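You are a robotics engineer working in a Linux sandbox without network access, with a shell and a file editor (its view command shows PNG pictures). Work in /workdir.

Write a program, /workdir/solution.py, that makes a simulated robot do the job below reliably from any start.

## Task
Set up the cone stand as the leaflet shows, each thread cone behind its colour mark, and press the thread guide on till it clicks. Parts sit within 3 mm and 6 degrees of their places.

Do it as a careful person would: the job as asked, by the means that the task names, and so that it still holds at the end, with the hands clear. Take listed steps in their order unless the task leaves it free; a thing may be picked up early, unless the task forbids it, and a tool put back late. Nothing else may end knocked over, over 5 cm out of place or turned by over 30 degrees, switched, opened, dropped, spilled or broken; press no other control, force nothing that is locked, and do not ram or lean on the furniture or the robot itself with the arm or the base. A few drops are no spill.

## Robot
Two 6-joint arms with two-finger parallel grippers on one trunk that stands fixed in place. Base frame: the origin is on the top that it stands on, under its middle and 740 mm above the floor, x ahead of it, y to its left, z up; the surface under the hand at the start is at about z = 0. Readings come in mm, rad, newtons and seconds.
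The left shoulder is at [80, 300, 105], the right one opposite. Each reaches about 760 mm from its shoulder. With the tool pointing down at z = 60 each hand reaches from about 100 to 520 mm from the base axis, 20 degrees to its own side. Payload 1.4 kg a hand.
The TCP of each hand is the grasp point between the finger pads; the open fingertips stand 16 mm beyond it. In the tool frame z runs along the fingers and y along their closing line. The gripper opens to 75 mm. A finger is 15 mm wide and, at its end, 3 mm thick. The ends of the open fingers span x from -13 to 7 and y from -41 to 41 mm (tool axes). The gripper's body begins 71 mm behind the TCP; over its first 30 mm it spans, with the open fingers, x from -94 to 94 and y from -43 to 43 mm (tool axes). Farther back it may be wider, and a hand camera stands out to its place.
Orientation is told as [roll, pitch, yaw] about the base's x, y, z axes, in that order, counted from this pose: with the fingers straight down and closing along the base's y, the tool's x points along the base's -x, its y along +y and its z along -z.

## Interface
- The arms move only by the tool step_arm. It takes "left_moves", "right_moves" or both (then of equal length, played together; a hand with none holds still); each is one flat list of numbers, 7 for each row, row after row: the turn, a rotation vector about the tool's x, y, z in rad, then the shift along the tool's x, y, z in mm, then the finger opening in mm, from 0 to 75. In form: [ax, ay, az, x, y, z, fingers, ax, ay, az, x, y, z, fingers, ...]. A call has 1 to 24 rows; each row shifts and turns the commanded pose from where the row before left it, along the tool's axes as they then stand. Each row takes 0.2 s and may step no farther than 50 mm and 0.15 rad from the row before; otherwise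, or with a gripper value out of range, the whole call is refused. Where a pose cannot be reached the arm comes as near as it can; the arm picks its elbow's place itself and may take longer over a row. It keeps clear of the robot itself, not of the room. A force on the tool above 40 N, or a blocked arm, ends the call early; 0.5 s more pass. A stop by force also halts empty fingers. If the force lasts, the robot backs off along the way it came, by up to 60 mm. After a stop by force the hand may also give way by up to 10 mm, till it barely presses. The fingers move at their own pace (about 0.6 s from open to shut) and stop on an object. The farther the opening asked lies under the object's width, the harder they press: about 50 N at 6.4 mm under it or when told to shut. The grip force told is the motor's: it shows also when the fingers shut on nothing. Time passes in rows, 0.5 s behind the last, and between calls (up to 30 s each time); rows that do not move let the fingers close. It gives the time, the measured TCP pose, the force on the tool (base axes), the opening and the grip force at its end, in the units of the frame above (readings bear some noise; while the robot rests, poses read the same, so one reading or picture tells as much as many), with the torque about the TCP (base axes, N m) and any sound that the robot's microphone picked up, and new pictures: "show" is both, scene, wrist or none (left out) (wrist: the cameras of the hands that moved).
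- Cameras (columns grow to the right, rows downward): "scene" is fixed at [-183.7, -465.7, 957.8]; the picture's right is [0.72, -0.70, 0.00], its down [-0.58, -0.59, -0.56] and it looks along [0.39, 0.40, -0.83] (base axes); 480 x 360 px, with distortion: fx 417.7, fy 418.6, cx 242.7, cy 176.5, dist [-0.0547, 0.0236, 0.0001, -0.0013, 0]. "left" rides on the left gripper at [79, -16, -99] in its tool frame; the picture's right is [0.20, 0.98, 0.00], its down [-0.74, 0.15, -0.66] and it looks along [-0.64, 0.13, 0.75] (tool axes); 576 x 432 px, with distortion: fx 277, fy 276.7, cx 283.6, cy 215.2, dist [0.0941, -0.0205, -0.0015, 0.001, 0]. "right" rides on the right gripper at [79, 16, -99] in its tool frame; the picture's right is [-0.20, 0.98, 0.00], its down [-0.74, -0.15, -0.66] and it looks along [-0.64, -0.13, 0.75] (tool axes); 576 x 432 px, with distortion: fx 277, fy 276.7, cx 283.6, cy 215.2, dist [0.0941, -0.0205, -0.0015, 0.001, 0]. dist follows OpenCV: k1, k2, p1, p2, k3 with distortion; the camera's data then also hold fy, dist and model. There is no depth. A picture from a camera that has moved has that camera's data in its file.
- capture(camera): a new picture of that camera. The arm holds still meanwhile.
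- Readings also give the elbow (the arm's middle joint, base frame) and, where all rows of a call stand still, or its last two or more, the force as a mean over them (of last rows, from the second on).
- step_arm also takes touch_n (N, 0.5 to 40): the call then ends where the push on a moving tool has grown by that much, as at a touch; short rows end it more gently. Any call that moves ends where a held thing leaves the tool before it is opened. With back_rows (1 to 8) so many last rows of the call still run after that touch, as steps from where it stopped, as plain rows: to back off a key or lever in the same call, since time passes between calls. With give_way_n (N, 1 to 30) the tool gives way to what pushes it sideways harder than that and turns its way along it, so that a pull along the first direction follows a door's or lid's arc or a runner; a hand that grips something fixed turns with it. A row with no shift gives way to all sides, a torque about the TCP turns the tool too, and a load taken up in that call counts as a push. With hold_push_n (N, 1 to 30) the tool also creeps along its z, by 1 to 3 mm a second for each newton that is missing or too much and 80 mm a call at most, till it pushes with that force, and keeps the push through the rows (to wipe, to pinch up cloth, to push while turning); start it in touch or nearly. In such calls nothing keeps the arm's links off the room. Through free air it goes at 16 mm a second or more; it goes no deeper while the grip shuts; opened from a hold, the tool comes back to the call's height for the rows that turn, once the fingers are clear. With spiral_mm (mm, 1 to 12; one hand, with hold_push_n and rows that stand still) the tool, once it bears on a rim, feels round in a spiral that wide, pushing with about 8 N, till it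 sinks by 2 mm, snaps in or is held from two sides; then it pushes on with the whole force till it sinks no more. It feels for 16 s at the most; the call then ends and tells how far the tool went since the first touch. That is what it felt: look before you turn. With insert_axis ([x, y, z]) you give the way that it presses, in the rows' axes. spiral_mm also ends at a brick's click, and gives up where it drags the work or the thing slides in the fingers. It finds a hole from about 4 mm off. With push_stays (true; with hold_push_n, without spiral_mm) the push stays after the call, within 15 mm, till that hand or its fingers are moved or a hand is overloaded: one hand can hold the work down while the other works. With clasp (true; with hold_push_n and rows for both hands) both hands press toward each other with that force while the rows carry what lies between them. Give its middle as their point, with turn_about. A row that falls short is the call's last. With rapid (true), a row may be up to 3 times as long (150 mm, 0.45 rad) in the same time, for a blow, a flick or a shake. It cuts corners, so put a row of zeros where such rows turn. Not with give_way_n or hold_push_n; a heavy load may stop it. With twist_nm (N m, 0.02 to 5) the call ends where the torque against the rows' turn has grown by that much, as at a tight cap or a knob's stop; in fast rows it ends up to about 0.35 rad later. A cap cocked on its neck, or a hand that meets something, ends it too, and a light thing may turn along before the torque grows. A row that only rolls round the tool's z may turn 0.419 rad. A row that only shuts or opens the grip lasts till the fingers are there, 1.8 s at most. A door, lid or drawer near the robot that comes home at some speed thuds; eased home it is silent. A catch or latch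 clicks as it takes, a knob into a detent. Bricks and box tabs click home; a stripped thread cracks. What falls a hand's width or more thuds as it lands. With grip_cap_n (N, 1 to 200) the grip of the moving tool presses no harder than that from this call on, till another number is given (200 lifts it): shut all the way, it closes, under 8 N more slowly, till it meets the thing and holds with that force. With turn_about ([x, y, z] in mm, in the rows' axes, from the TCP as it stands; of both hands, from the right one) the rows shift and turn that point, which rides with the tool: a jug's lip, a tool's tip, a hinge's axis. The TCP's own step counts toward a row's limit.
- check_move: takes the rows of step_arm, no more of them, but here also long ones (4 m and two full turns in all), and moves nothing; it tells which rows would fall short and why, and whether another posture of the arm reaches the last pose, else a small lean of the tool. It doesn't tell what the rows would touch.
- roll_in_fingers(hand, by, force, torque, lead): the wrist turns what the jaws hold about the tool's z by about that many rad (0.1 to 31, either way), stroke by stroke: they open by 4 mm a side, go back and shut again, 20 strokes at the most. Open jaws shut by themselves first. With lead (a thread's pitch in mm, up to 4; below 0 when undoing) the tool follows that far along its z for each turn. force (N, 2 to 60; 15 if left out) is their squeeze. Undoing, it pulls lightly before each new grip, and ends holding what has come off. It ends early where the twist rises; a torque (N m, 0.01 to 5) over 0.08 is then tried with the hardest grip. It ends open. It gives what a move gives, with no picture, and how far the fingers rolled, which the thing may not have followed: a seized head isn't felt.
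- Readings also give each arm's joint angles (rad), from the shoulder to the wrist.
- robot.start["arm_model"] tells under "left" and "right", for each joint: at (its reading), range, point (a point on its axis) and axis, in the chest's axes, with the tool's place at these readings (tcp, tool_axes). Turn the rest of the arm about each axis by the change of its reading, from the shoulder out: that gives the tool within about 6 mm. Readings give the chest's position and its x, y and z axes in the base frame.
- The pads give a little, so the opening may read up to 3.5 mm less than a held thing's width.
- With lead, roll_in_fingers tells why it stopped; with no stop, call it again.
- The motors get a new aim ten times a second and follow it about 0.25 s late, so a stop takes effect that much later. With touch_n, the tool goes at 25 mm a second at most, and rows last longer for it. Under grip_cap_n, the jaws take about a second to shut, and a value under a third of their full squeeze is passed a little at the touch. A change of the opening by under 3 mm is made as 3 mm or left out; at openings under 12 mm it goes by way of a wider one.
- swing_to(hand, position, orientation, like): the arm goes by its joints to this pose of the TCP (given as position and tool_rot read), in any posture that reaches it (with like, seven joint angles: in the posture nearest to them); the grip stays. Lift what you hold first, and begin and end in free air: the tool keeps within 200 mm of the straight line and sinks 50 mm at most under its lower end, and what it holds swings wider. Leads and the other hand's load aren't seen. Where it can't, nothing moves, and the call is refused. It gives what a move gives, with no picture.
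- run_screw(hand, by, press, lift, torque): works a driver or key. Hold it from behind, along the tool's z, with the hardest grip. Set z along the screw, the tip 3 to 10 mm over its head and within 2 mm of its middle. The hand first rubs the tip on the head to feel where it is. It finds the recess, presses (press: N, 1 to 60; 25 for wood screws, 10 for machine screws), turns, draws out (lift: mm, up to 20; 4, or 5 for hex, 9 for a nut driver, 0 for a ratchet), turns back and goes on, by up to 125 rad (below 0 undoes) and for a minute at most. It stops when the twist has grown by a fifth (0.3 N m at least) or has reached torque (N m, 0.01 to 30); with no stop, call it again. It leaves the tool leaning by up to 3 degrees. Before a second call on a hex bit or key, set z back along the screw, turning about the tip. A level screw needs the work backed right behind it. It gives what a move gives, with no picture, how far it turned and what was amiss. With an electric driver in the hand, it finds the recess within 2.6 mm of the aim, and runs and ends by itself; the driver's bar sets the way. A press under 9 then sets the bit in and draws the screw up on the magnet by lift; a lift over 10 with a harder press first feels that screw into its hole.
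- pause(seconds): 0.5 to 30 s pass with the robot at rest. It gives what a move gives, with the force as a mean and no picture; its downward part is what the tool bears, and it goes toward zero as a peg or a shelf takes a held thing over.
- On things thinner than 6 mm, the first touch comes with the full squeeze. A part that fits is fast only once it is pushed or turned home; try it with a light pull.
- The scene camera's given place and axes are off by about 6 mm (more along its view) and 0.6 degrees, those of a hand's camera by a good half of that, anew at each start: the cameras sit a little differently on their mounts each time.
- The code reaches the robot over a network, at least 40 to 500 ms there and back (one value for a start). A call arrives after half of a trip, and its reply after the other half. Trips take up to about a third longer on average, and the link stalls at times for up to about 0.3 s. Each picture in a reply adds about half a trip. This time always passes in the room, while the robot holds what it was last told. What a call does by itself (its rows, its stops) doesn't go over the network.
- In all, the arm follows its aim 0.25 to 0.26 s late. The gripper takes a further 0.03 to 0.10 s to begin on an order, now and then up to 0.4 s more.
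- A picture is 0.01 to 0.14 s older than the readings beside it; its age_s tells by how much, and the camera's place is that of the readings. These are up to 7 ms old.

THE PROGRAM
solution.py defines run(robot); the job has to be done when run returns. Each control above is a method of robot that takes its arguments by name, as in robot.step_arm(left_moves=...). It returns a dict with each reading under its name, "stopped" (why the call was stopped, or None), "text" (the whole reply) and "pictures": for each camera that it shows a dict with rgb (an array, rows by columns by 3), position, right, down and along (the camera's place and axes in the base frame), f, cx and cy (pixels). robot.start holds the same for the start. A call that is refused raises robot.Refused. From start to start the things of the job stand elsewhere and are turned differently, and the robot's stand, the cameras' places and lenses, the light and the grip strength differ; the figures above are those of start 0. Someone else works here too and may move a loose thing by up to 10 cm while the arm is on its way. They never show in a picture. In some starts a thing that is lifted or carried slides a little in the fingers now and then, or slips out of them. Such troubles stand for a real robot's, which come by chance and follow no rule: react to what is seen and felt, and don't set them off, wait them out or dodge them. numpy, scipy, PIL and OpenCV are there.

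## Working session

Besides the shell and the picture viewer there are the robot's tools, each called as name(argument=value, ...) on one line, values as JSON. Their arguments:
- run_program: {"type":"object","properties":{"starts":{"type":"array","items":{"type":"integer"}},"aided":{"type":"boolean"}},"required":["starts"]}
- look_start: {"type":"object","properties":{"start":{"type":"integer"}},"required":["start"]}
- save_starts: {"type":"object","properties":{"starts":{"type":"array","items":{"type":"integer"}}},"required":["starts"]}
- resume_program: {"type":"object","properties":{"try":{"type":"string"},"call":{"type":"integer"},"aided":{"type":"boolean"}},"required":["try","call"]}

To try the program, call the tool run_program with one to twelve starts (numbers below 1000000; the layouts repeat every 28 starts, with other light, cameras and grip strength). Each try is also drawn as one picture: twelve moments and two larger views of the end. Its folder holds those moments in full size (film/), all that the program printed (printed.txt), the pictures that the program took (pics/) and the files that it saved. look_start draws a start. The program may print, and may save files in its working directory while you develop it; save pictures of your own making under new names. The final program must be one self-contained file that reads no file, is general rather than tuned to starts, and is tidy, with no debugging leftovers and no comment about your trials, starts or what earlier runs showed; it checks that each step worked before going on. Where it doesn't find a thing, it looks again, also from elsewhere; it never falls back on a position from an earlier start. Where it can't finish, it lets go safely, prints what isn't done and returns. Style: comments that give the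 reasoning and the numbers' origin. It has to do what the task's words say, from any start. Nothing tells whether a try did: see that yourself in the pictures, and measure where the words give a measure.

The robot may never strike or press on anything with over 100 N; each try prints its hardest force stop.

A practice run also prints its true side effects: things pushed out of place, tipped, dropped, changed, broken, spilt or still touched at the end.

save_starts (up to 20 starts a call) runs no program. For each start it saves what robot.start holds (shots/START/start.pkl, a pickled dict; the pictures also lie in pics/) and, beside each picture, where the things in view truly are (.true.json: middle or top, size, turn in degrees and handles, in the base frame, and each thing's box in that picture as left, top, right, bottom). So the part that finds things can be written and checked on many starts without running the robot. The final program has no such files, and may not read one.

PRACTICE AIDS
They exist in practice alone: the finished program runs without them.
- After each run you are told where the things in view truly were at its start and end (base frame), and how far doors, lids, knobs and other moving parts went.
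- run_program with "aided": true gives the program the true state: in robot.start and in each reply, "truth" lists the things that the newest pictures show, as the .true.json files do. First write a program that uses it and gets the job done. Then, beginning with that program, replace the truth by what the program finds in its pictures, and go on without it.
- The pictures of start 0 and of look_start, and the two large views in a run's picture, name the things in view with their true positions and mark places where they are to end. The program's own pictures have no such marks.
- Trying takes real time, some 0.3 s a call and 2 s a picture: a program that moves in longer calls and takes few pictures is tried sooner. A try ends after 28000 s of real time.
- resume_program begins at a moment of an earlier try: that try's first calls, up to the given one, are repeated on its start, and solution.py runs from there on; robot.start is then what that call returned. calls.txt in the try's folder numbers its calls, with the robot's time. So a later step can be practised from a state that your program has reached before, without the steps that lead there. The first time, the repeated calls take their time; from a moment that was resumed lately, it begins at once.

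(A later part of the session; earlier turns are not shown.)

```bash
cd /workdir; for r in runs/012*; do echo $r; cut -c1-700 $r/dev.log | grep -v "^    [ ~]*[~^]*$"; done
```

```text
runs/012_start0
survey #47 27 sightings cost 67 mounts 0.99 0.97 [0.91 1.1  0.36 0.84 0.66 3.75] [ 0.6  -0.11  1.26  0.07  1.88 -1.27]
stock #47 12 views 15s missing ['felt pad', 'cone holder']
    base [177 -73   5] l0 s0.00; pad [159 352  15] l2 s1.00; pad [236 347  18] l2 s0.83; pad [159 196  13] l9 s0.69; holder [266 205  26] l1 s0.86; holder [236 273  27] l1 s0.86; holder [358 345  29] l18 s0.67; yellow cone [ 279 -344   58] l1 s0.81; green cone [ 223 -467   59] l0 s0.93; red cone [ 314 -434   59] l1 s0.90; blue cone [ 189 -379   59] l1 s1.00; guide [279 -16  19] l1 s0.84; pad tray [236 270   4] l0 s0.88; cone tray [ 251 -404    4] l0 s0.92; guide rest [306   4   3] l0 s0.91; mast [311 193 106] l0 s0.89; leaflet [425  15  51] l0 s0.93
== #47 162s felt pad [159. 196.   9.] -> [132.   0.  10.] right cost 2.0 tilt 33  0.6s
  see #55 v1 pad d[-0.2 -0.1  2.7] 2.3deg s0.47 n28 at [158.9 196.1  12. ]  FAIL
Traceback (most recent call last):
  File "solution.py", line 1623, in run
    try: devrun(_R[0])
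  File "<string>", line 63, in devrun
  File "solution.py", line 1544, in run
    job.work()
  File "solution.py", line 1538, in work
    self.advance()
  File "<string>", line 54, in advance
  File "solution.py", line 1438, in advance
    self.pick(leg.arm, thing, leg.grip, leg.take)
  File "solution.py", line 1459, in pick
    self.eyes.measure([self.eyes.picture(arm)], [thing])
  File "<string>", line 15, in measure
  File "solution.py", line 1355, in measure
    raise Trouble(f"the {thing.kind.name} is not where it was")
<run_path>.Trouble: the felt pad is not where it was

real 232 s cpu 57 s calls 55
runs/012_start3
survey #67 38 sightings cost 67 mounts 0.99 0.94 [ 0.71 -0.86 -0.21  2.01  2.5  -4.53] [-0.58 -0.12  1.04  1.45 -1.97  2.73]
stock #67 21 views 11s missing []
    base [ 275 -122    5] l0 s0.00; pad [330 299  16] l0 s1.00; pad [252 224  16] l1 s0.99; pad [251 146  17] l0 s0.93; pad [252 300  17] l1 s0.96; holder [325 200  28] l1 s0.88; holder [428 184  27] l1 s0.89; holder [327 147  28] l1 s0.94; holder [434 328  27] l1 s0.91; yellow cone [ 418 -419   59] l0 s0.90; green cone [ 303 -492   59] l0 s1.00; red cone [ 397 -512   58] l0 s0.97; blue cone [ 324 -398   59] l0 s1.00; guide [400 -71  19] l1 s0.91; pad tray [327 223   3] l0 s0.98; cone tray [ 361 -455    2] l0 s0.99; guide rest [403 -90   3] l0 s0.99; mast [403 146 105] l0 s0.87; leaflet [538 -39  51] l0 s0.96
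== #67 228s felt pad [251. 146.  13.] -> [132.   0.  10.] right cost 1.1 tilt 24  0.0s
  see #77 v1 pad d[-0.6  0.2 -0.3] 0.7deg s0.81 n51 at [250.9 145.8  12.9] 
  #84 r 6r [254.4 153.1  58.6] F [1.1, 3.7, -0.2] w 69.1 0.0 {'touch_n': 6.0} stopped in row 4 (right hand): the force on the tool changed by as much as was asked; the commanded pose now lies on the row's line, as far along as the tool got
  feel #84 short 16.1 miss [-3.9 -6.5 14.2] F [1.1, 3.7, -0.2]
Traceback (most recent call last):
  File "solution.py", line 1623, in run
    try: devrun(_R[0])
  File "<string>", line 63, in devrun
  File "solution.py", line 1544, in run
    job.work()
  File "solution.py", line 1538, in work
    self.advance()
  File "<string>", line 54, in advance
  File "solution.py", line 1438, in advance
    self.pick(leg.arm, thing, leg.grip, leg.take)
  File "solution.py", line 1467, in pick
    raise Trouble(f"the fingers met something before the {kind.name}")
<run_path>.Trouble: the fingers met something before the felt pad

real 289 s cpu 60 s calls 84
```

```bash
cd /workdir; ls; wc -l src/*; cat src/a_geometry.py src/b_arm.py
```

```text
__pycache__
bak
build.py
cal0.py
cal1.pkl
cal1.py
cal2.pkl
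cal2.py
cal3.py
cal4.py
cal5.py
cal6.py
det0.py
dev.py
devcfg.json
devhooks.py
devtail.py
geo.py
hand0.py
hand1.py
kin.py
lib.py
lk.py
lk2.py
mont.py
old
parts0.py
parts1.py
pics
plantest.py
replay.py
runs
shots
solution.py
src
start0
tab.py
v
z1.py
z2.py
  163 src/a_geometry.py
  222 src/b_arm.py
  259 src/c_vision.py
  210 src/d_things.py
  216 src/e_plans.py
  292 src/f_seeing.py
  182 src/g_job.py
 1544 total
"""Sets up the cone stand in the leaflet's order: felt pads, cone holders, thread cones, mast, thread guide.

The joint readings are degrees off, so the arms first calibrate themselves on what their cameras see. Things are
located by fitting their outlines to the hand cameras' pictures. Every move is planned against convex shapes of all
known things; a part that no single grip can bring to its place goes by way of the table. Before a part goes on, it
and the stand are measured in the same pictures, which cancels what is left of the arm's error.

Units are mm, rad and N. Sizes of things and of the hand were measured in pictures unless a comment says otherwise.
"""
from collections import namedtuple
from itertools import islice, permutations

import cv2
import numpy as np
from scipy.linalg import block_diag
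from scipy.optimize import least_squares
from scipy.spatial import ConvexHull
from scipy.spatial.transform import Rotation

DEG = np.pi / 180
X, Y, UP = np.eye(3)


class Trouble(Exception):
    """A step did not work out as expected."""


# ---------------------------------------------------------------- poses (4 x 4; leading axes broadcast)

def turn(vector):
    vector = np.asarray(vector, float)
    return Rotation.from_rotvec(vector.reshape(-1, 3)).as_matrix().reshape(vector.shape + (3,))


def pose(place=(0, 0, 0), matrix=np.eye(3)):
    place = np.asarray(place, float)
    result = np.zeros(np.broadcast_shapes(place.shape[:-1], matrix.shape[:-2]) + (4, 4))
    result[..., :3, :3], result[..., :3, 3], result[..., 3, 3] = matrix, place, 1
    return result


def about(axis, angle, place=(0, 0, 0)):
    return pose(place, turn(np.multiply.outer(angle, axis)))


def inverse(p):
    back = np.swapaxes(p[..., :3, :3], -1, -2)
    return pose(-(back @ p[..., :3, 3:])[..., 0], back)


def apply(p, points):
    points = np.asarray(points, float)
    if points.ndim == 1:
        return p[..., :3, :3] @ points + p[..., :3, 3]
    return points @ np.swapaxes(p[..., :3, :3], -1, -2) + p[..., None, :3, 3]


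def shifted(p, by):
    return pose(p[..., :3, 3] + by, p[..., :3, :3])


def nudged(p, step):
    """The pose moved by step = (turn, shift), both along its own axes."""
    return p @ pose(step[..., 3:], turn(step[..., :3]))


def step_between(a, b):
    """The step with nudged(a, step) == b."""
    d = inverse(a) @ b
    vector = Rotation.from_matrix(d[..., :3, :3].reshape(-1, 3, 3)).as_rotvec()
    return np.concatenate([vector.reshape(d.shape[:-2] + (3,)), d[..., :3, 3]], -1)


def between(a, b, count):
    """`count` poses on the straight way from a to b, the last being b."""
    return nudged(a, np.outer(np.arange(1, count + 1) / count, step_between(a, b)))


def where(p):
    return p[..., :3, 3]


def yaw_of(p):
    return np.arctan2(p[..., 1, 0], p[..., 0, 0])


def lean_of(p):
    return np.arccos(np.clip(p[..., 2, 2], -1, 1))


def norm(v):
    return np.sqrt((v * v).sum(-1))


def unit(v):
    return v / np.maximum(norm(v), 1e-9)[..., None]


def spread(degrees, mm):
    """Covariance of a step, from the standard deviations of its turn and shift."""
    return np.diag(np.r_[np.ones(3) * degrees * DEG, np.ones(3) * mm] ** 2)


def carried(offset):
    """Turns a step of a pose p into the same motion as a step of p @ offset."""
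    back = offset[:3, :3].T
    return np.block([[back, np.zeros((3, 3))], [back @ np.cross(np.eye(3), offset[:3, 3]).T, back]])


def circle(count):
    return np.arange(count) * 2 * np.pi / count


def grid(*axes):
    return np.stack(np.meshgrid(*axes, indexing="ij"), -1).reshape(-1, len(axes)).astype(float)


# ---------------------------------------------------------------- convex solids (as sets of corner points)

def block(width, depth, *heights):
    return grid((-width / 2, width / 2), (-depth / 2, depth / 2), heights)


def lathe(*profile, count=32):
    """Rings about z; the profile lists (radius, height)."""
    a = circle(count)
    return np.vstack([np.c_[r * np.cos(a), r * np.sin(a), np.full(count, z)] for r, z in profile])


def rounded(width, depth, radius, *heights):
    ring = apply(about(UP, np.pi / 32), lathe(*[(radius, z) for z in heights]))
    ring[:, :2] += np.sign(ring[:, :2]) * (width / 2 - radius, depth / 2 - radius)
    return ring


def along_x(points):
    return points[:, [2, 0, 1]]


# The widest gap between two convex solids along any direction is a lower bound of their distance. These directions
# (the six axes first) are some 10 degrees apart, which gives away a few mm at most.
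COMPASS = np.vstack([np.eye(3), -np.eye(3)] + [lathe((np.cos(e), np.sin(e)), count=int(48 * np.cos(e)))
                                               for e in np.arange(-80, 81, 10) * DEG]).astype(np.float32)
FAR = 45.0     # gaps wider than this are all alike


class Obstacles:
    def __init__(self, solids):
        self.extent = np.array([(s @ COMPASS.T).max(0) for s in solids], np.float32)

    def gap(self, bodies):
        """The least gap to any of the bodies, for each of their poses; a body is [pose, corner, xyz]."""
        least = np.full(len(bodies[0]), FAR, np.float32)
        for body in bodies:
            body = body.astype(np.float32)
            rough = (np.c_[body.min(1), -body.max(1)][:, None] - self.extent[:, :6]).max(2)
            n, m = np.nonzero(rough < least[:, None])
            rows, index = np.unique(n, return_inverse=True)
            near = np.full((len(rows), len(COMPASS)), np.inf, np.float32)
            for corner in body[rows].swapaxes(0, 1):
                np.minimum(near, corner @ COMPASS.T, out=near)
            np.minimum.at(least, n, (near[index] - self.extent[m]).max(1))
        return least


# ---------------------------------------------------------------- the arms

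DOWNWARD = pose(matrix=np.diag([-1.0, 1.0, -1.0]))    # the tool pose from which roll, pitch and yaw are counted
JOINTS = [0, 1, 3, 4, 5, 6]                           # the third of the seven readings is a fixed joint
WIDE_OPEN = 75.0


def aimed(yaw, tilt):
    """A tool with a level closing line, its fingers tilted from straight down toward the heading `yaw`."""
    return about(UP, yaw) @ about(Y, -tilt) @ DOWNWARD


def finger_solids(opening):
    """Tip and root of each wedge-shaped finger, in tool axes."""
    waist = [(7.1, 7.45, -11.1), (7.1, 0, -11.1), (-28.5, 0.7, -11.1)]
    tip = np.array([(7, 0, 16), (7, 2.73, 16), (-5.1, 0, 16), (-5.1, 2.73, 16)] + waist)
    root = np.array(waist + [(7.3, 26.8, -58), (7.3, 0, -58), (-72.7, 4.7, -58)])
    return [(s + Y * opening / 2) * (1, side, 1) for side in (1, -1) for s in (tip, root)]


class Chain:
    """An arm's kinematics in closed form: a turntable, three parallel pitch joints and two crossing wrist joints.

    Points in the arm's upright plane are complex numbers (radius - i height), so a pitch is a multiplication.
    """

    def __init__(self, model, chest):
        points = apply(chest, np.array(model["point"])[JOINTS])
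        axes = unit(np.array(model["axis"])[JOINTS]) @ chest[:3, :3].T
        tool = chest @ pose(model["tcp"], Rotation.from_matrix(np.transpose(model["tool_axes"])).as_matrix())
        wrist = points[5] + axes[5] * ((points[4] - points[5]) @ axes[5])
        self.foot = points[0] * (1, 1, 0)
        ahead, nose = np.cross(axes[1], UP), np.cross(tool[:3, 2], axes[1])
        sense = np.sign((axes * [UP, axes[1], axes[1], axes[1], -nose, tool[:3, 2]]).sum(1))    # the arms are mirrored
        flat = (np.vstack([points[1:4], wrist]) - self.foot) @ (ahead - 1j * UP)
        self.shoulder, self.upper, self.fore = flat[0], abs(flat[1] - flat[0]), abs(flat[2] - flat[1])
        self.hand = (flat[3] - flat[2]) / (unit(nose) @ (ahead - 1j * UP))
        self.wrist = apply(inverse(tool), wrist)
        self.limits = np.sort(sense * (np.array(model["range"]).T - model["at"])[:, JOINTS], 0) + self.angles(tool)
        self.limits[0, 2] = 0.3    # a straighter elbow adds no reach worth having and can't be steered finely

    def frames(self, q):
        """Poses of the upper arm, forearm, wrist motor and tool."""
        frame = about(UP, q[..., 0], self.foot)
        frames = []
        for k, link in enumerate((self.shoulder, self.upper, self.fore)):
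            frame = frame @ about(Y, q[..., k + 1], (link.real, 0, -link.imag))
            frames.append(frame)
        frame = frame @ about(-X, q[..., 4], (self.hand.real, 0, -self.hand.imag)) @ about(-UP, q[..., 5])
        return frames + [frame @ DOWNWARD @ pose(-self.wrist)]

    def tool(self, q):
        return self.frames(q)[3]

    def angles(self, tool):
        """Joint angles with the elbow up; out of reach, the elbow comes out straight, which is past its limit."""
        w = apply(tool, self.wrist) - self.foot
        heading = np.arctan2(w[..., 1], w[..., 0])
        m = about(UP, -heading) @ tool @ DOWNWARD
        pitch = np.arctan2(m[..., 0, 2], m[..., 2, 2])
        span = norm(w[..., :2]) - 1j * w[..., 2] - self.shoulder - self.hand * np.exp(1j * pitch)
        elbow = np.arccos(np.clip((abs(span) ** 2 - self.upper ** 2 - self.fore ** 2)
                                  / (2 * self.upper * self.fore), -1, 1))
        shoulder = np.angle(span) - np.angle(self.upper + self.fore * np.exp(1j * elbow))
        return np.stack([heading, shoulder, elbow, pitch - shoulder - elbow, np.arcsin(np.clip(m[..., 1, 2], -1, 1)),
                         -np.arctan2(m[..., 1, 0], m[..., 1, 1])], -1)


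# The palm with its racks, the wrist behind it and the camera with its stalk; all but the racks are grown by 4 mm.
def palm_solids(sign):
    camera = grid((62, 100), (-20 - 16 * sign, 20 - 16 * sign), (-124, -81))
    stalk = np.vstack([camera[camera[:, 2] < -100], grid((-30,), (-12, 12), (-150, -118))])
    return [grid((-99, 10), (-52, 52), (-58, -90)), lathe((36, -90), (36, -200), count=8) - 44 * X, camera, stalk]


LINKS = [grid((115, 295), (-40, 40), (-35, 35)), grid((-35, 280), (-35, 35), (-35, 55)),
         np.vstack([grid((-35, 60), (-38, 38), (35,)), grid((-35, 104), (-38, 38), (-45, -110))])]
HAND_MASS = np.array([-40.0, 0, -100])     # about the middle of the gripper's body

# What an arm's readings may be off by (standard deviations): joint zeros, sag of four joints for 300 mm of lever,
# the arm's footing, and the camera's mount once that is measured against the fingers.
ERROR_SIZES = np.r_[[3 * DEG] * 6, [0.5 * DEG] * 4, [0.3 * DEG] * 3, [2.0] * 3, [0.2 * DEG] * 3, [0.6] * 3]
ROW_MM, ROW_RAD = 35.0, 0.12               # well inside the longest row allowed


class Arm:
    """One arm. All poses that go in and out are true poses, as far as `errors` tells them from the readings."""

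    def __init__(self, robot, side):
        start = robot.start
        self.robot, self.side, self.sign = robot, side, 1 if side == "left" else -1
        self.chain = Chain(start["arm_model"][side], pose(start["chest position"], np.transpose(start["chest axes"])))
        self.palm = palm_solids(self.sign)
        self.errors = np.zeros(len(ERROR_SIZES))
        self.opening = WIDE_OPEN
        self.load, self.grip = None, None       # the thing held, and how
        self.note(start)
        self.mount = self.given_mount = inverse(self.reading) @ camera_of(start["pictures"][side])
        self.mount_support = 0.5                # a fit of the fingers must be better than this to count

    def note(self, reply):
        angles = reply[self.side + "_tool_rot"]
        self.reading = pose(reply[self.side + "_position"], Rotation.from_euler("xyz", angles).as_matrix()) @ DOWNWARD
        self.width, self.reply = reply[self.side + "_opening"], reply
        return reply

    def slack(self, q, errors):
        """True minus read joint angles."""
        frames = self.chain.frames(q)
        mass = apply(frames[3], HAND_MASS)
        pivots = [(where(f), f[..., :3, 1]) for f in frames[:3]]
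        pivots.append((apply(frames[3], self.chain.wrist), frames[2][..., :3, 0]))
        levers = np.stack([np.cross(mass - point, axis)[..., 2] for point, axis in pivots], -1)
        result = np.zeros_like(q) + errors[:6]
        result[..., 1:5] += errors[6:10] * levers / 300
        return result

    def footing(self, errors):
        return nudged(pose(self.chain.foot), errors[10:16]) @ pose(-self.chain.foot)

    def true_angles(self, reading, errors):
        q = self.chain.angles(reading)
        return q + self.slack(q, errors)

    def true_camera(self, reading, errors):
        return self.footing(errors) @ self.chain.tool(self.true_angles(reading, errors)) @ nudged(self.mount, errors[16:])

    @property
    def q(self):
        return self.true_angles(self.reading, self.errors)

    @property
    def tool(self):
        return self.tool_at(self.q)

    @property
    def camera(self):
        return self.true_camera(self.reading, self.errors)

    def tool_at(self, q):
        return self.footing(self.errors) @ self.chain.tool(q)

    def angles_for(self, tool):
        return self.chain.angles(inverse(self.footing(self.errors)) @ tool)

    def room(self, q):
        """How far the joints stay from their limits, both as they are and as they are read."""
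        low, high = self.chain.limits + np.sort([np.zeros(6), self.errors[:6]], 0)[::-1]
        return np.minimum(q - low, high - q).min(-1)

    def strain(self, tool):
        """A cost for the posture at these tool poses; infinite where they are out of reach."""
        q = self.angles_for(tool)
        room = self.room(q)
        outside = norm((apply(tool, self.chain.wrist) - self.chain.foot)[..., :2]) > 65     # off the turntable's axis
        cost = np.maximum(0, 1 - room / 0.2) ** 2 + 0.2 * q[..., 4] ** 2 + 0.05 * q[..., 5] ** 2
        return np.where((room > 0.025) & outside, cost, np.inf)

    def drawn_in(self, heading, radius):
        """A tool pose over the table's things, close to the arm's foot, from which the camera sees them well."""
        return about(UP, heading, self.chain.foot) @ shifted(aimed(0, 17 * DEG), (radius, 0, 125 + 0.35 * radius))

    def bodies(self, q, opening=None, loaded=True):
        """The solids of the fingers, hand, links and load, at these joint angles."""
        frames = [self.footing(self.errors) @ f for f in self.chain.frames(q)]
        hand = finger_solids(self.width if opening is None else opening) + self.palm
        if loaded and self.load:
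            hand = hand + [apply(inverse(self.grip.tool), s) for s in self.load.kind.solids]
        return [apply(frames[3], s) for s in hand] + [apply(f, s) for f, s in zip(frames, LINKS)]

    def follow(self, path, still=0, **options):
        """Goes through these joint angles.

        The rows are steps from the present reading. So whatever the soft joints lag behind their command is kept,
        and each move makes up for what the one before fell short.
        """
        read = path - self.slack(path - self.errors[:6], self.errors)
        poses = np.concatenate([self.reading[None], self.chain.tool(read)])
        steps = []
        for a, b in zip(poses, poses[1:]):
            step = step_between(a, b)
            part = np.concatenate([a[None], between(a, b, int(max(norm(step[:3]) / ROW_RAD, norm(step[3:]) / ROW_MM)) + 1)])
            steps += list(step_between(part[:-1], part[1:]))
        return self.play(steps + [np.zeros(6)] * still, **options)

    def play(self, steps, **options):
        for first in range(0, len(steps), 24):
            rows = [float(v) for step in steps[first:first + 24] for v in (*step, self.opening)]
            reply = self.note(self.robot.step_arm(**{self.side + "_moves": rows}, **options))
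            if reply["stopped"]:
                break
        return reply

    def slide(self, goal, pace=12.0, **options):
        """Goes straight to a tool pose, `pace` mm a row."""
        step = step_between(self.tool, goal)
        count = int((norm(step[3:]) + 150 * norm(step[:3])) / pace) + 1
        return self.follow(self.angles_for(between(self.tool, goal, count)), **options)

    def feel(self, goal, force):
        """Goes slowly to a tool pose unless it meets this force; returns how far short of it that happened."""
        stopped = self.slide(goal, 4.0, touch_n=force)["stopped"]
        return norm(where(goal) - where(self.tool)) if stopped else 0.0

    def settle(self, goal, within=0.5, tries=5):
        """Corrects until the tool is at the goal: a joint sticks till its command is a millimetre or two ahead."""
        for _ in range(tries):
            miss = step_between(self.tool, goal)
            if norm(miss[3:]) < within and norm(miss[:3]) < 0.8 * DEG * within:
                break
            self.slide(goal)

    def fingers(self, opening, **options):
        self.opening = float(min(opening, WIDE_OPEN))
        return self.play([np.zeros(6)] * 3, **options)


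def camera_of(picture):
    axes = np.transpose([picture["right"], picture["down"], picture["along"]])
    return pose(picture["position"], Rotation.from_matrix(axes).as_matrix())
```

```bash
cd /workdir; cat src/c_vision.py src/d_things.py
```

```text
# ---------------------------------------------------------------- pictures and outline fitting

FAINTEST = 0.02            # contrast of the faintest edge that counts; grain and wood figure stay under it
BLEED = 0.45               # pixels by which a bright ground eats into the outline of a dark part
EITHER = (0, 0, 0)         # the tone of bare metal, which may be lighter or darker than what is behind it

# Colours are told by three sums of log R, G, B: brightness, blue over red, green over both. Counted from those of
# the table's wood in the same picture, they don't depend on exposure or cast, and the last two not on shade either.
HUE_AXES = np.array([[1 / 3, -1, -0.5], [1 / 3, 0, 1], [1 / 3, 1, -0.5]], np.float32)
WOOD_HUE = (-0.52, 0.045)
LOOKS = {"dark": ((-0.65, 0.46, -0.06), (1.1, 0.3, 0.15)),       # middle and spread
         "pale": ((0.4, 0.37, -0.03), (0.8, 0.22, 0.15)),
         "metal": ((0.0, 0.3, -0.045), (2.0, 0.33, 0.06)),
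         "timber": ((0.3, 0.09, 0.04), (2.0, 0.16, 0.04)),
         "yellow": ((-0.37, -1.24, 0.56), (1.5, 0.6, 0.35)),
         "green": ((-0.55, 0.62, 0.53), (1.5, 0.45, 0.3)),
         "red": ((-0.8, -0.77, -0.65), (1.5, 0.5, 0.4)),
         "blue": ((-0.58, 1.35, -0.15), (1.5, 0.55, 0.3))}


def ahead_of_lens(c, near=8.0):
    """A convex solid in camera coordinates, cut off just in front of the lens."""
    front = c[:, 2] > near
    if front.all() or not front.any():
        return c[front]
    a, b = c[front][:, None], c[~front][None]
    cut = a + (b - a) * ((a[..., 2] - near) / (a[..., 2] - b[..., 2] + 1e-9))[..., None]
    return np.vstack([c[front], cut.reshape(-1, 3)])


def silhouette(c, step):
    """Points on the outline of a convex solid, `step` rad apart, and the outline's direction there."""
    c = ahead_of_lens(c)
    if len(c) < 3:
        return np.zeros((0, 3)), np.zeros((0, 3))
    hull = cv2.convexHull((1000 * c[:, :2] / c[:, 2:]).astype(np.float32), returnPoints=False).ravel()
    a, b = c[hull], c[np.roll(hull, -1)]
    ends = np.r_[0, np.cumsum(norm(unit(a) - unit(b)) + 1e-9)]
    count = max(8, int(ends[-1] / step))
    at = (np.arange(count) + 0.5) * ends[-1] / count
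    k = np.searchsorted(ends, at) - 1
    t = (at - ends[k]) / (ends[k + 1] - ends[k])
    t = t * norm(a)[k] / (t * norm(a)[k] + (1 - t) * norm(b)[k])
    return a[k] + (b - a)[k] * t[:, None], unit(b - a)[k]


class View:
    """A picture, the camera pose believed for it, and the part of it that the robot itself does not cover."""

    def __init__(self, picture, camera):
        self.camera = camera
        self.rgb = cv2.GaussianBlur(np.asarray(picture["rgb"], np.float32), (0, 0), 0.6)
        self.size = np.array(self.rgb.shape[1::-1])
        self.focal = np.array([picture["f"], picture.get("fy", picture["f"])], float)
        self.centre = np.array([picture["cx"], picture["cy"]], float)
        self.dist = np.array(picture.get("dist", np.zeros(5)), float)
        self.free = np.zeros(self.rgb.shape[:2], np.uint8)
        self.free[4:-4, 4:-4] = 1

    def pixels(self, c):
        n = c[..., :2] / np.maximum(c[..., 2:], 1.0)
        x, y = n[..., 0], n[..., 1]
        k1, k2, p1, p2, k3 = self.dist
        r = np.minimum(x * x + y * y, 2.0)     # the polynomial holds only as far as the picture's corners
        radial = 1 + r * (k1 + r * (k2 + r * k3))
        bent = np.stack([x * radial + 2 * p1 * x * y + p2 * (r + 2 * x * x),
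                         y * radial + 2 * p2 * x * y + p1 * (r + 2 * y * y)], -1)
        return bent * self.focal + self.centre

    def local(self, points):
        return apply(inverse(self.camera), points)

    def lookup(self, image, c):
        """An image's values at points in camera coordinates; those at its corner for points behind the lens."""
        p = (np.clip(self.pixels(c), 0, self.size - 1) * (c[..., 2:] > 9)).round().astype(int)
        return image[p[..., 1], p[..., 0]]

    def colours(self, pixels):
        p = pixels.astype(np.float32)
        return cv2.remap(self.rgb, p[..., 0], p[..., 1], cv2.INTER_LINEAR, borderMode=cv2.BORDER_REPLICATE)

    def likeness(self, look):
        """An image of how much each pixel has a look (see LOOKS): +1 fully, -1 not at all, 0 where the robot is."""
        hues = cv2.GaussianBlur(np.log(self.rgb + 8) @ HUE_AXES, (0, 0), 1.0)
        sample = hues[::3, ::3][self.free[::3, ::3] > 0]
        wood = sample[(np.abs(sample[:, 1:] - WOOD_HUE) < (0.25, 0.12)).all(1)]
        reference = np.median(wood, 0) if len(wood) > 200 else np.r_[np.median(sample[:, 0]), WOOD_HUE]
        middle, width = LOOKS[look]
        return np.clip(3 * (1 - norm((hues - reference - middle) / width)), -1, 1) * self.free

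    def blot(self, image, solids, margin):
        """Clears the image where these solids show, and `margin` pixels round them."""
        for solid in solids:
            rim = silhouette(self.local(solid), 0.03)[0]
            if len(rim):
                polygon = np.clip(self.pixels(rim), -3000, 3000).round().astype(np.int32)
                cv2.fillPoly(image, [polygon], 0)
                cv2.polylines(image, [polygon], True, 0, 2 * margin)
        return image


class Outline:
    """The outline of a convex solid or face. `tone` weighs R, G, B so that the inside is the higher.

    `greyer` adds the ratio of blue to red, which tells grey things from wood and ignores their shadows and ribs.
    """

    def __init__(self, points, tone, weight=1.0, keep=None, facing=None, greyer=0.0):
        self.points, self.weight = points, weight
        self.tone = np.r_[np.divide(tone, np.abs(tone).sum() or 1), greyer]
        self.keep = keep          # picks, from points and the eye in the thing's axes, those on real edges
        self.facing = facing      # a face shows only from the side of this normal


def hidden(points, eye, screens):
    """Which points are behind a screen, or before one that looks the same. A screen is (faces, pose, alike)."""
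    result = np.zeros(len(points), bool)
    for faces, place, alike in screens:
        normals = faces[:, :3] @ place[:3, :3].T
        outside = normals @ (eye - where(place)) + faces[:, 3]
        rate = (points - eye) @ normals.T
        t = -outside / np.where(np.abs(rate) < 1e-9, 1e-9, rate)
        leave = np.minimum(np.where(rate >= 0, t, np.inf).min(1), np.inf if alike else 1 - 4 / norm(points - eye))
        result |= np.where(rate < 0, t, 0).max(1) < leave
    return result


class Edges:
    """Points on a thing's outlines, as one view should show them."""

    def __init__(self, view, outlines, place, screens=()):
        to_camera = inverse(view.camera) @ place
        back = inverse(to_camera)
        eye, rows = where(back), [np.zeros((0, 11))]
        for line in outlines:
            if line.facing is None or unit(eye - line.points.mean(0)) @ line.facing > 0.15:
                c, along = silhouette(apply(to_camera, line.points), 4 / view.focal[0])
                keep = line.keep(apply(back, c), eye) if line.keep and len(c) else np.ones(len(c), bool)
                rows.append(np.c_[c, along, np.tile([*line.tone, line.weight], (len(c), 1))][keep])
        rows = np.vstack(rows)
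        rows = rows[view.lookup(view.free, rows[:, :3]) > 0]
        rows = rows[~hidden(apply(view.camera, rows[:, :3]), where(view.camera), screens)]
        c = rows[:, :3]
        self.view, self.tone, self.weight, self.pixels = view, rows[:, 6:10], rows[:, 10], view.pixels(c)
        self.tangent = unit(view.pixels(c + 0.1 * rows[:, 3:6]) - self.pixels)
        self.outward = self.tangent[:, ::-1] * (1, -1)
        per_mm = np.stack([((view.pixels(c + 0.05 * axis) - self.pixels) * self.outward).sum(1) / 0.05
                           for axis in to_camera[:3, :3].T], 1)
        self.slopes = np.c_[np.cross(apply(back, c), per_mm), per_mm]    # outward pixels per unit of a step

    def measure(self, reach):
        """How far out each edge truly lies (pixels), and whether one was found within reach."""
        if not len(self.pixels):
            return np.zeros(0), np.zeros(0, bool)
        s = np.arange(-reach - 2, reach + 3.0)
        across = self.pixels[:, None] + s[None, :, None] * self.outward[:, None]
        colours = sum(self.view.colours(across + k * self.tangent[:, None]) for k in (-1.2, 0, 1.2)) / 3
        grey = np.log((colours[..., 2] + 8) / (colours[..., 0] + 8)) * colours.mean((1, 2))[:, None]
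        change, level = colours[:, :-2] - colours[:, 2:], (colours[:, :-2] + colours[:, 2:]).mean(2) + 30
        fall = np.where(self.tone[:, :3].any(1)[:, None], np.einsum("nsc,nc->ns", change, self.tone[:, :3]),
                        np.abs(change).mean(2)) + self.tone[:, 3:] * (grey[:, :-2] - grey[:, 2:])
        contrast = (fall / level)[:, 1:-1]
        peak = (fall[:, 1:-1] >= fall[:, :-2]) & (fall[:, 1:-1] > fall[:, 2:]) & (contrast > FAINTEST)
        merit = peak * np.sqrt(np.clip(contrast, 0, 0.3)) * np.exp(-0.5 * (s[2:-2] / reach) ** 2)
        k, n = merit.argmax(1) + 1, np.arange(len(fall))
        before, at, after = fall[n, k - 1], fall[n, k], fall[n, k + 1]
        fraction = 0.5 * (before - after) / np.minimum(before - 2 * at + after, -1e-6)
        return s[k + 1] + np.clip(fraction, -0.5, 0.5) + BLEED * (self.tone[:, 3] > 0), merit.max(1) > 0


class Thing:
    """A kind of thing at a pose that is known to within the covariance `doubt`."""

    def __init__(self, kind, place, doubt=None):
        self.kind, self.place, self.doubt = kind, place, doubt
        self.seat = None                      # for a part that is mounted, its pose on the base
        self.support, self.count = 0.0, 0     # share and number of its outline points that a fit found in place

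    def solids(self):
        return [apply(self.place, s) for s in self.kind.solids]


VIEW_DOUBT = spread(0.3, 2.0)      # how far two calibrated views may disagree about a thing


def fit(views, things, others=(), reaches=(9, 6, 3, 2), starts=None):
    """Refines some things' poses on their edges and returns them as new things, in the first view's frame.

    Each further view may be a little off as a whole. What it then tells is how the things lie to each other.
    """
    count, pivot = len(things), things[0].place
    guesses = [t.place for t in things] + [pivot] * len(views[1:])
    doubts = [t.doubt for t in things] + [VIEW_DOUBT] * len(views[1:])
    prior, poses = np.linalg.inv(block_diag(*doubts)), np.array(guesses)
    if starts is not None:
        poses[:count] = starts
    for reach in reaches:
        slopes, columns = [], []
        for v, view in enumerate(views):
            shift = poses[count + v - 1] @ inverse(pivot) if v else np.eye(4)
            scene = [(t.kind, shift @ p) for t, p in [*zip(things, poses), *((t, t.place) for t in others)]]
            for k, (kind, place) in enumerate(scene[:count]):
                edges = Edges(view, kind.outlines, place, kind.screens(view, place, scene[:k] + scene[k + 1:]))
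                slope = np.zeros((len(edges.weight), len(poses), 6))
                slope[:, k] = edges.slopes * (1, 1, not kind.round, 1, 1, 1)
                if v:
                    slope[:, count + v - 1] = edges.slopes @ carried(inverse(pivot) @ poses[k])
                slopes.append(slope.reshape(-1, 6 * len(poses)))
                columns.append((*edges.measure(reach), edges.weight, np.full(len(slope), k)))
        slope, (offset, seen, weight, owner) = np.vstack(slopes), map(np.concatenate, zip(*columns))
        step, drift = np.zeros(6 * len(poses)), step_between(np.array(guesses), poses).ravel()
        for scale in reach * np.array([1.0, 0.5, 0.3, 0.22, 0.22]):
            trust = seen * weight / (1 + ((offset - slope @ step) / scale) ** 2) ** 2
            trust = trust / (0.5 + 0.15 * reach) ** 2     # neighbouring points err together
            information = (slope.T * trust) @ slope + prior
            step = np.linalg.solve(information, (slope.T * trust) @ offset - prior @ drift)
        poses = nudged(poses, step.reshape(-1, 6))
    met, doubt = seen & (np.abs(offset - slope @ step) < 0.9), np.linalg.inv(information)
    results = [Thing(t.kind, poses[k], doubt[6 * k:6 * k + 6, 6 * k:6 * k + 6]) for k, t in enumerate(things)]
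    for k, result in enumerate(results):
        result.count = int((met & (owner == k)).sum())
        result.support = weight[met & (owner == k)].sum() / max(weight[owner == k].sum(), 1e-9)
    return results


def clearest(views, corners, count):
    """The indices of those views that show the most of some points, from nearest."""
    merits = np.array([v.lookup(v.free, v.local(corners)).mean() / norm(corners.mean(0) - where(v.camera)) for v in views])
    return [k for k in np.argsort(-merits)[:count] if merits[k] > 0.4 * merits.max()]


def sweep(views, images, kind, stances, spots, apart):
    """Rough poses, best first, at which the images (+1 like the kind, -1 unlike, 0 unknown) show its shape.

    Poses at one spot differ by the angle `apart` at least.
    """
    scores, pitch = np.zeros((len(stances), len(spots))), kind.pitch
    cells = np.unique((spots / (10 * pitch)).round(), axis=0, return_inverse=True)[1].ravel()
    shapes = [(core, 1 / len(kind.cores)) for core in kind.cores] + [(hole, -0.25) for hole in kind.holes]
    for cell in range(cells.max(initial=-1) + 1):      # the outline hardly changes within a cell
        near = cells == cell
        places = shifted(stances, spots[near].mean(0))
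        chosen = clearest(views, apply(places[::7], np.vstack(kind.cores)).reshape(-1, 3), 3)
        for view, image in ((views[v], images[v]) for v in chosen):
            shifts = ((spots[near] - spots[near].mean(0)) @ view.camera[:3, :3])[:, None]
            for k, to_camera in enumerate(inverse(view.camera) @ places):
                for shape, weight in shapes:
                    rim, along = silhouette(apply(to_camera, shape), 2.5 * pitch / norm(where(to_camera)))
                    if len(rim):
                        out = 0.8 * pitch * unit(np.cross(along, rim))
                        contrast = view.lookup(image, rim - out + shifts) - view.lookup(image, rim + out + shifts)
                        scores[k, near] += weight * contrast.mean(1) / (len(chosen) + 0.5)
    while scores.size and scores.max() > 0.1:
        k, n = np.unravel_index(scores.argmax(), scores.shape)
        yield shifted(stances[k], spots[n])
        similar = norm(step_between(stances[k], stances)[:, :3]) < apart
        scores[np.ix_(similar, norm(spots - spots[n]) < 4 * pitch)] = 0


# ---------------------------------------------------------------- the things (origin: middle of the underside)

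DARK = (-1, -1, -1)
HERE = np.eye(4)


class Kind:
    """What all things of one kind share.

    `solids` are kept clear of; the first `flat` of them are supports that lie on the table and hide nothing.
    `cores` have the kind's `look` and `holes` don't; they serve to find it, in steps of `pitch` mm.
    `outlines` serve to measure it. `stances` are the ways in which it may rest, at about one of the `levels`.
    `turns` map it onto itself.
    """

    def __init__(self, name, look, solids, outlines, cores=None, holes=(), flat=0, stances=(HERE,), levels=(0,),
                 turns=1, pitch=4.0):
        self.name, self.look, self.solids, self.outlines, self.levels = name, look, solids, outlines, levels
        self.cores, self.holes, self.flat, self.pitch = solids[:1] if cores is None else cores, holes, flat, pitch
        self.stances, self.turns, self.round = np.array(stances), about(UP, circle(turns)), turns > 4
        self.faces = [np.unique(ConvexHull(s).equations.round(3), axis=0) for s in solids[flat:]]
        corners = np.vstack(self.cores)
        self.middle = (corners.min(0) + corners.max(0)) / 2
        self.radius = norm(np.vstack(solids) - self.middle).max()

    def screens(self, view, place, others):
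        """What may hide this thing's outlines: its own solids (shrunk by 1 mm) and others near the line of sight."""
        result = [(faces + (0, 0, 0, 1.0), place, False) for faces in self.faces]
        sight = apply(place, self.middle) - where(view.camera)
        for kind, other in others:
            to = apply(other, kind.middle) - where(view.camera)
            if norm(unit(to) - unit(sight)) < 1.2 * (kind.radius / norm(to) + self.radius / norm(sight)):
                result += [(faces - (0, 0, 0, 1.5), other, kind.look == self.look == "dark") for faces in kind.faces]
        return result

    def headed(self, stance):
        """A stance in all the headings that look different: 15 degrees apart, or 5 if a core is long."""
        poses = about(UP, circle(24 if np.ptp(np.vstack(self.cores), axis=0).max() < 120 else 72)) @ stance
        alike = [k for k, p in enumerate(poses) if k and norm(step_between(p, stance @ self.turns)[:, :3]).min() < 0.01]
        return poses[:min(alike, default=None)]

    def nearest(self, place, other):
        """Of the poses that look like `place`, the one that is turned least from `other`."""
        if self.round:
            return place @ about(UP, yaw_of(inverse(place) @ other))
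        alike = place @ self.turns
        return alike[norm(step_between(alike, other)[:, :3]).argmin()]


class Grip:
    """A way to hold a part: the tool's pose in the part's axes, and the part's width between the fingers."""

    def __init__(self, spot, tool, touch, width, cost=0.0):
        self.tool = pose(spot) @ tool @ pose(np.negative(touch))     # `touch`, in tool axes, meets the part's `spot`
        self.width, self.cost = width, cost


class Part(Kind):
    """A kind of thing that the robot handles.

    `depth`: how far it slides onto its seat. `squeeze`: the grip force. `play`: how much wider the fingers open.
    """

    def __init__(self, *args, grips, depth, squeeze, play, levels=(5,), **options):
        super().__init__(*args, levels=levels, **options)
        self.depth, self.squeeze, self.play = depth, squeeze, play
        tools = np.array([g.tool for g in grips])
        gaps = Obstacles(self.solids).gap([apply(tools, s) for s in palm_solids(1) + palm_solids(-1)])
        self.grips = [g for g, gap in zip(grips, gaps) if gap > 3]


def lying(angle, height, length):
    """The stance of a round part on its side."""
    return about(Y, angle * DEG, (0, 0, height)) @ pose((0, 0, -length / 2))


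def tilt_cost(tilt):
    """Up to 30 degrees the camera looks well down on the part; beyond that its view gets too flat."""
    return (max(0, tilt - 25) / 14) ** 2 + (max(0, 10 - tilt) / 25) ** 2


def slanted(height, touch, width, tilts, yaw=0.0, cost=0.0):
    return [Grip(height * UP, aimed(yaw, t * DEG), touch, width, cost + tilt_cost(t)) for t in tilts]


def pad():
    """The fingertips' lowest corner stays 1 mm over the pad's underside, and 2.5 mm to the side of its middle."""
    grips = [Grip((-2.5, 0, 1), aimed(0, t * DEG), (7, 0, 16), 59, tilt_cost(t)) for t in (5, 12, 18, 24, 30, 36)]
    return Part("felt pad", "dark", [lathe((29.5, 0), (29.5, 8), count=24)],
                [Outline(lathe((29.5, 0.7), (29.5, 7.3)), DARK, greyer=1.5)], turns=24, levels=(15, 4), grips=grips, depth=74, squeeze=12, play=10)


def holder():
    """Its eight fins make a ragged outline, which therefore counts less than its round foot and bore."""
    whole = lathe((18, 0), (18, 2.5), (14.2, 36), (12, 42))
    outlines = [Outline(whole, DARK, keep=lambda p, eye: p[:, 2] < 4, greyer=2),
                Outline(whole, DARK, 0.5, keep=lambda p, eye: p[:, 2] >= 4, greyer=2),
                Outline(lathe((3.27, 42.7)), DARK, facing=UP), Outline(lathe((3.27, 0)), DARK, facing=-UP)]
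    return Part("cone holder", "dark", [lathe((18, 0), (14.5, 36), (12.3, 42), count=16)], outlines, turns=24,
                stances=(HERE, lying(95, 16, 42)), depth=66, squeeze=15, play=16,
                grips=slanted(22, (1, 0, 9), 32, (-60, -45, -30, 0, 10, 18, 25, 32, 40, 48, 60, 75, 90)))


THREADS = {"yellow": (0.5, 0.5, -1), "green": (-1, 1, 0), "red": (1, -1, 0), "blue": (-1, 0, 1)}    # their tones


def cone(colour):
    thread = ((27, 7.5), (20.8, 89.2), (19.6, 95))
    outlines = [Outline(lathe(*thread), THREADS[colour], keep=lambda p, eye: p[:, 2] < 92),
                Outline(lathe((9.8, 106)), DARK, facing=UP),
                Outline(lathe((14.15, 95), (12.1, 106)), (0, 0, 1), keep=lambda p, eye: p[:, 2] > 96)]
    solids = [lathe((27, 0), *thread, count=16), lathe((14.15, 95), (12.1, 106), count=12)]
    grips = slanted(74, (1, 0, 8), 44, (-45, -30, 0, 10, 18, 25, 32, 40, 48)) + slanted(55, (1, 0, 8), 47, (-60, -45, 45, 60, 90))
    return Part(colour + " thread cone", colour, solids, outlines, cores=[lathe(*thread, count=16)], turns=24,
                stances=(HERE, lying(94.3, 23.5, 106)), pitch=5.5, grips=grips, depth=66, squeeze=25, play=14)


def mast():
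    bar = block(14, 8, 0, 196)
    sides = [Outline(bar[bar @ n > 0], EITHER, 0.5, facing=n) for n in (X, -X, Y, -Y)]
    grips = [g for height, cost in ((183, 0), (165, 0.1), (135, 0.5)) for yaw, width in ((0, 8), (np.pi / 2, 14))
             for g in slanted(height, (0, 0, 6), width, (10, 20, 30, 40, 50, 60, 75, 90), yaw, cost)]
    for grip in grips:      # the other hand's camera guides the mast, so a flat view of it does less harm
        grip.cost *= 0.2
    part = Part("mast", "metal", [bar], sides, turns=2, pitch=3.0, grips=grips, depth=28, squeeze=40, play=18,
                stances=(HERE, about(X, np.pi / 2, (0, 98, 4))))
    part.turns = np.concatenate([part.turns, about(X, np.pi, 196 * UP) @ part.turns])    # both ends are alike
    return part


def guide():
    """It is held by its rod, beside the hub: so the hand may lean any way, as it must to reach the mast's top."""
    hub, height = block(23.5, 19.45, 0, 26.5), 23.5
    rods = [along_x(lathe((2, a), (2, b), count=8)) + height * UP for a, b in ((-140, -70), (-70, -12), (12, 70), (70, 140))]
    eyelets = [block(14, 14, 17, 22) + u * X for u in SPINDLES]
    rod = along_x(lathe((2, -140), (2, 140), count=12)) + height * UP
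    outlines = [Outline(hub, DARK, greyer=1.5), Outline(rod, (-0.5, 0, 1), 0.5, keep=lambda p, eye: np.abs(p[:, 0]) > 16)]
    grips = [Grip((25, 0, height), about(X, lean * DEG) @ aimed(0, tilt * DEG), (1, 0, 10), 4,
                  max(0, abs(lean) - 45) / 30 + tilt / 100)
             for lean in (-90, -75, -60, -48, -36, -24, -12, 0, 12, 24, 36, 48, 60, 75, 90) for tilt in (0, 16, 30)]
    return Part("thread guide", "dark", [hub] + rods + eyelets, outlines, turns=2, pitch=3.0, grips=grips, depth=20,
                squeeze=50, play=12, stances=(HERE, about(X, np.pi / 2, (0, 13, 10))))


SPINDLES = (-132, -54, 54, 132)       # along the base's x; the colour marks lie on their -y side
PLATE_TOP, SOCKET_TOP, SPINDLE_TOP = 10.0, 37.6, 84.0


def marks():
    return [block(31.8, 10.85, PLATE_TOP) + (u, -38.4, 0) for u in SPINDLES]


def base(colours=None):
    """Each mark shows best in the channel that its colour lacks; until the colours are read, all channels count."""
    plate, socket = rounded(343.4, 95.6, 16.4, 0.6, 9.3), block(23.55, 19.5, PLATE_TOP, SOCKET_TOP)
    spindles = [lathe((3, PLATE_TOP), (3, 80.9), (1.3, 84.6), count=12) + u * X for u in SPINDLES]
    lacks = {"yellow": (0, 0, -1), "green": (-1, 0, 0), "red": (0, -1, 0), "blue": (-1, 0, 0)}
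    outlines = [Outline(plate, (-0.4, 0, 1), 0.7, keep=lambda p, eye: p[:, 2] > 8.5),
                Outline(rounded(343.7, 95.25, 16.4, 1.1, 9.6), (-0.7, 0, 1), 0.2, keep=lambda p, eye: p[:, 2] < 3),
                Outline(socket, DARK), Outline(block(14.2, 8.2, SOCKET_TOP), DARK, facing=UP)]
    outlines += [Outline(m, lacks[colours[k]] if colours else DARK) for k, m in enumerate(marks())]
    outlines += [Outline(s, (0, 0, -1), 0.3) for s in spindles]
    return Kind("base", "pale", [block(344, 96, 0, PLATE_TOP), socket] + spindles, outlines, [plate],
                [socket] + marks(), flat=1, pitch=6.0)


BOARD_TOP = 8.0


def board(name, width, depth, pegs, turns):
    """A wooden tray. The edges of its top are the ones to see: on the far side as outline, on the near side as ridge."""
    slab = block(width, depth, 0, BOARD_TOP)
    outlines = [Outline(block(width, depth, BOARD_TOP + 0.3), (0, 1, 0))]
    return Kind(name, "timber", [slab] + pegs, outlines, flat=1, turns=turns, pitch=7.0)


# The pad tray has a 3 x 3 grid of places, 76 mm apart: four pads on pedestals, four bare pegs, the mast's socket.
PAD_PLACES = np.array([(-76, -76, 15), (0, -76, 15), (76, -76, 15), (-76, 0, 15)], float)
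BARE_PEGS = np.array([(0, 0, 0), (76, 0, 0), (-76, 76, 0), (0, 76, 0)], float)
MAST_PLACE = np.array([76, 76, BOARD_TOP])


def tray():
    pegs = [lathe((2.7, BOARD_TOP), (2.7, 25), count=8) + (x, y, 0) for x, y, _ in (*PAD_PLACES, *BARE_PEGS)]
    return board("pad tray", 224, 224, pegs + [block(24, 20, 0, 26) + MAST_PLACE], 1)


def full_tray():
    """The tray with its pads on: their pattern is easy to find, and it tells which way round the tray lies."""
    pads = [PAD.outlines[0].points + p for p in PAD_PLACES]
    solids = TRAY.solids[:1] + [PAD.solids[0] + p for p in PAD_PLACES] + [MAST.solids[0] + MAST_PLACE]
    return Kind("pad tray", "dark", solids, TRAY.outlines + [Outline(p, DARK, greyer=1.5) for p in pads], pads, flat=1, pitch=8.0)


def leaflet():
    """An A3 sheet that leans back by 27 degrees; the origin is the middle of its lower edge."""
    sheet = np.array([(x, y, z) for x, z in ((0, 0), (134, 265)) for y in (-210, 210)], float)
    lower = np.minimum(sheet, (50.6, 999, 100))
    return Kind("leaflet", "pale", [np.vstack([sheet, sheet[:2] + 193 * X])],
                [Outline(sheet, (-0.5, 0, 1), keep=lambda p, eye: p[:, 2] < 60)], [lower], pitch=12.0)


PAD, HOLDER, MAST, GUIDE = pad(), holder(), mast(), guide()
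CONES = {colour: cone(colour) for colour in THREADS}
TRAY = tray()
FULL_TRAY, LEAFLET = full_tray(), leaflet()
CONE_TRAY = board("cone tray", 190, 190, [], 4)
REST = board("guide rest", 90, 56, [block(14, 8, BOARD_TOP, 27)], 2)
```

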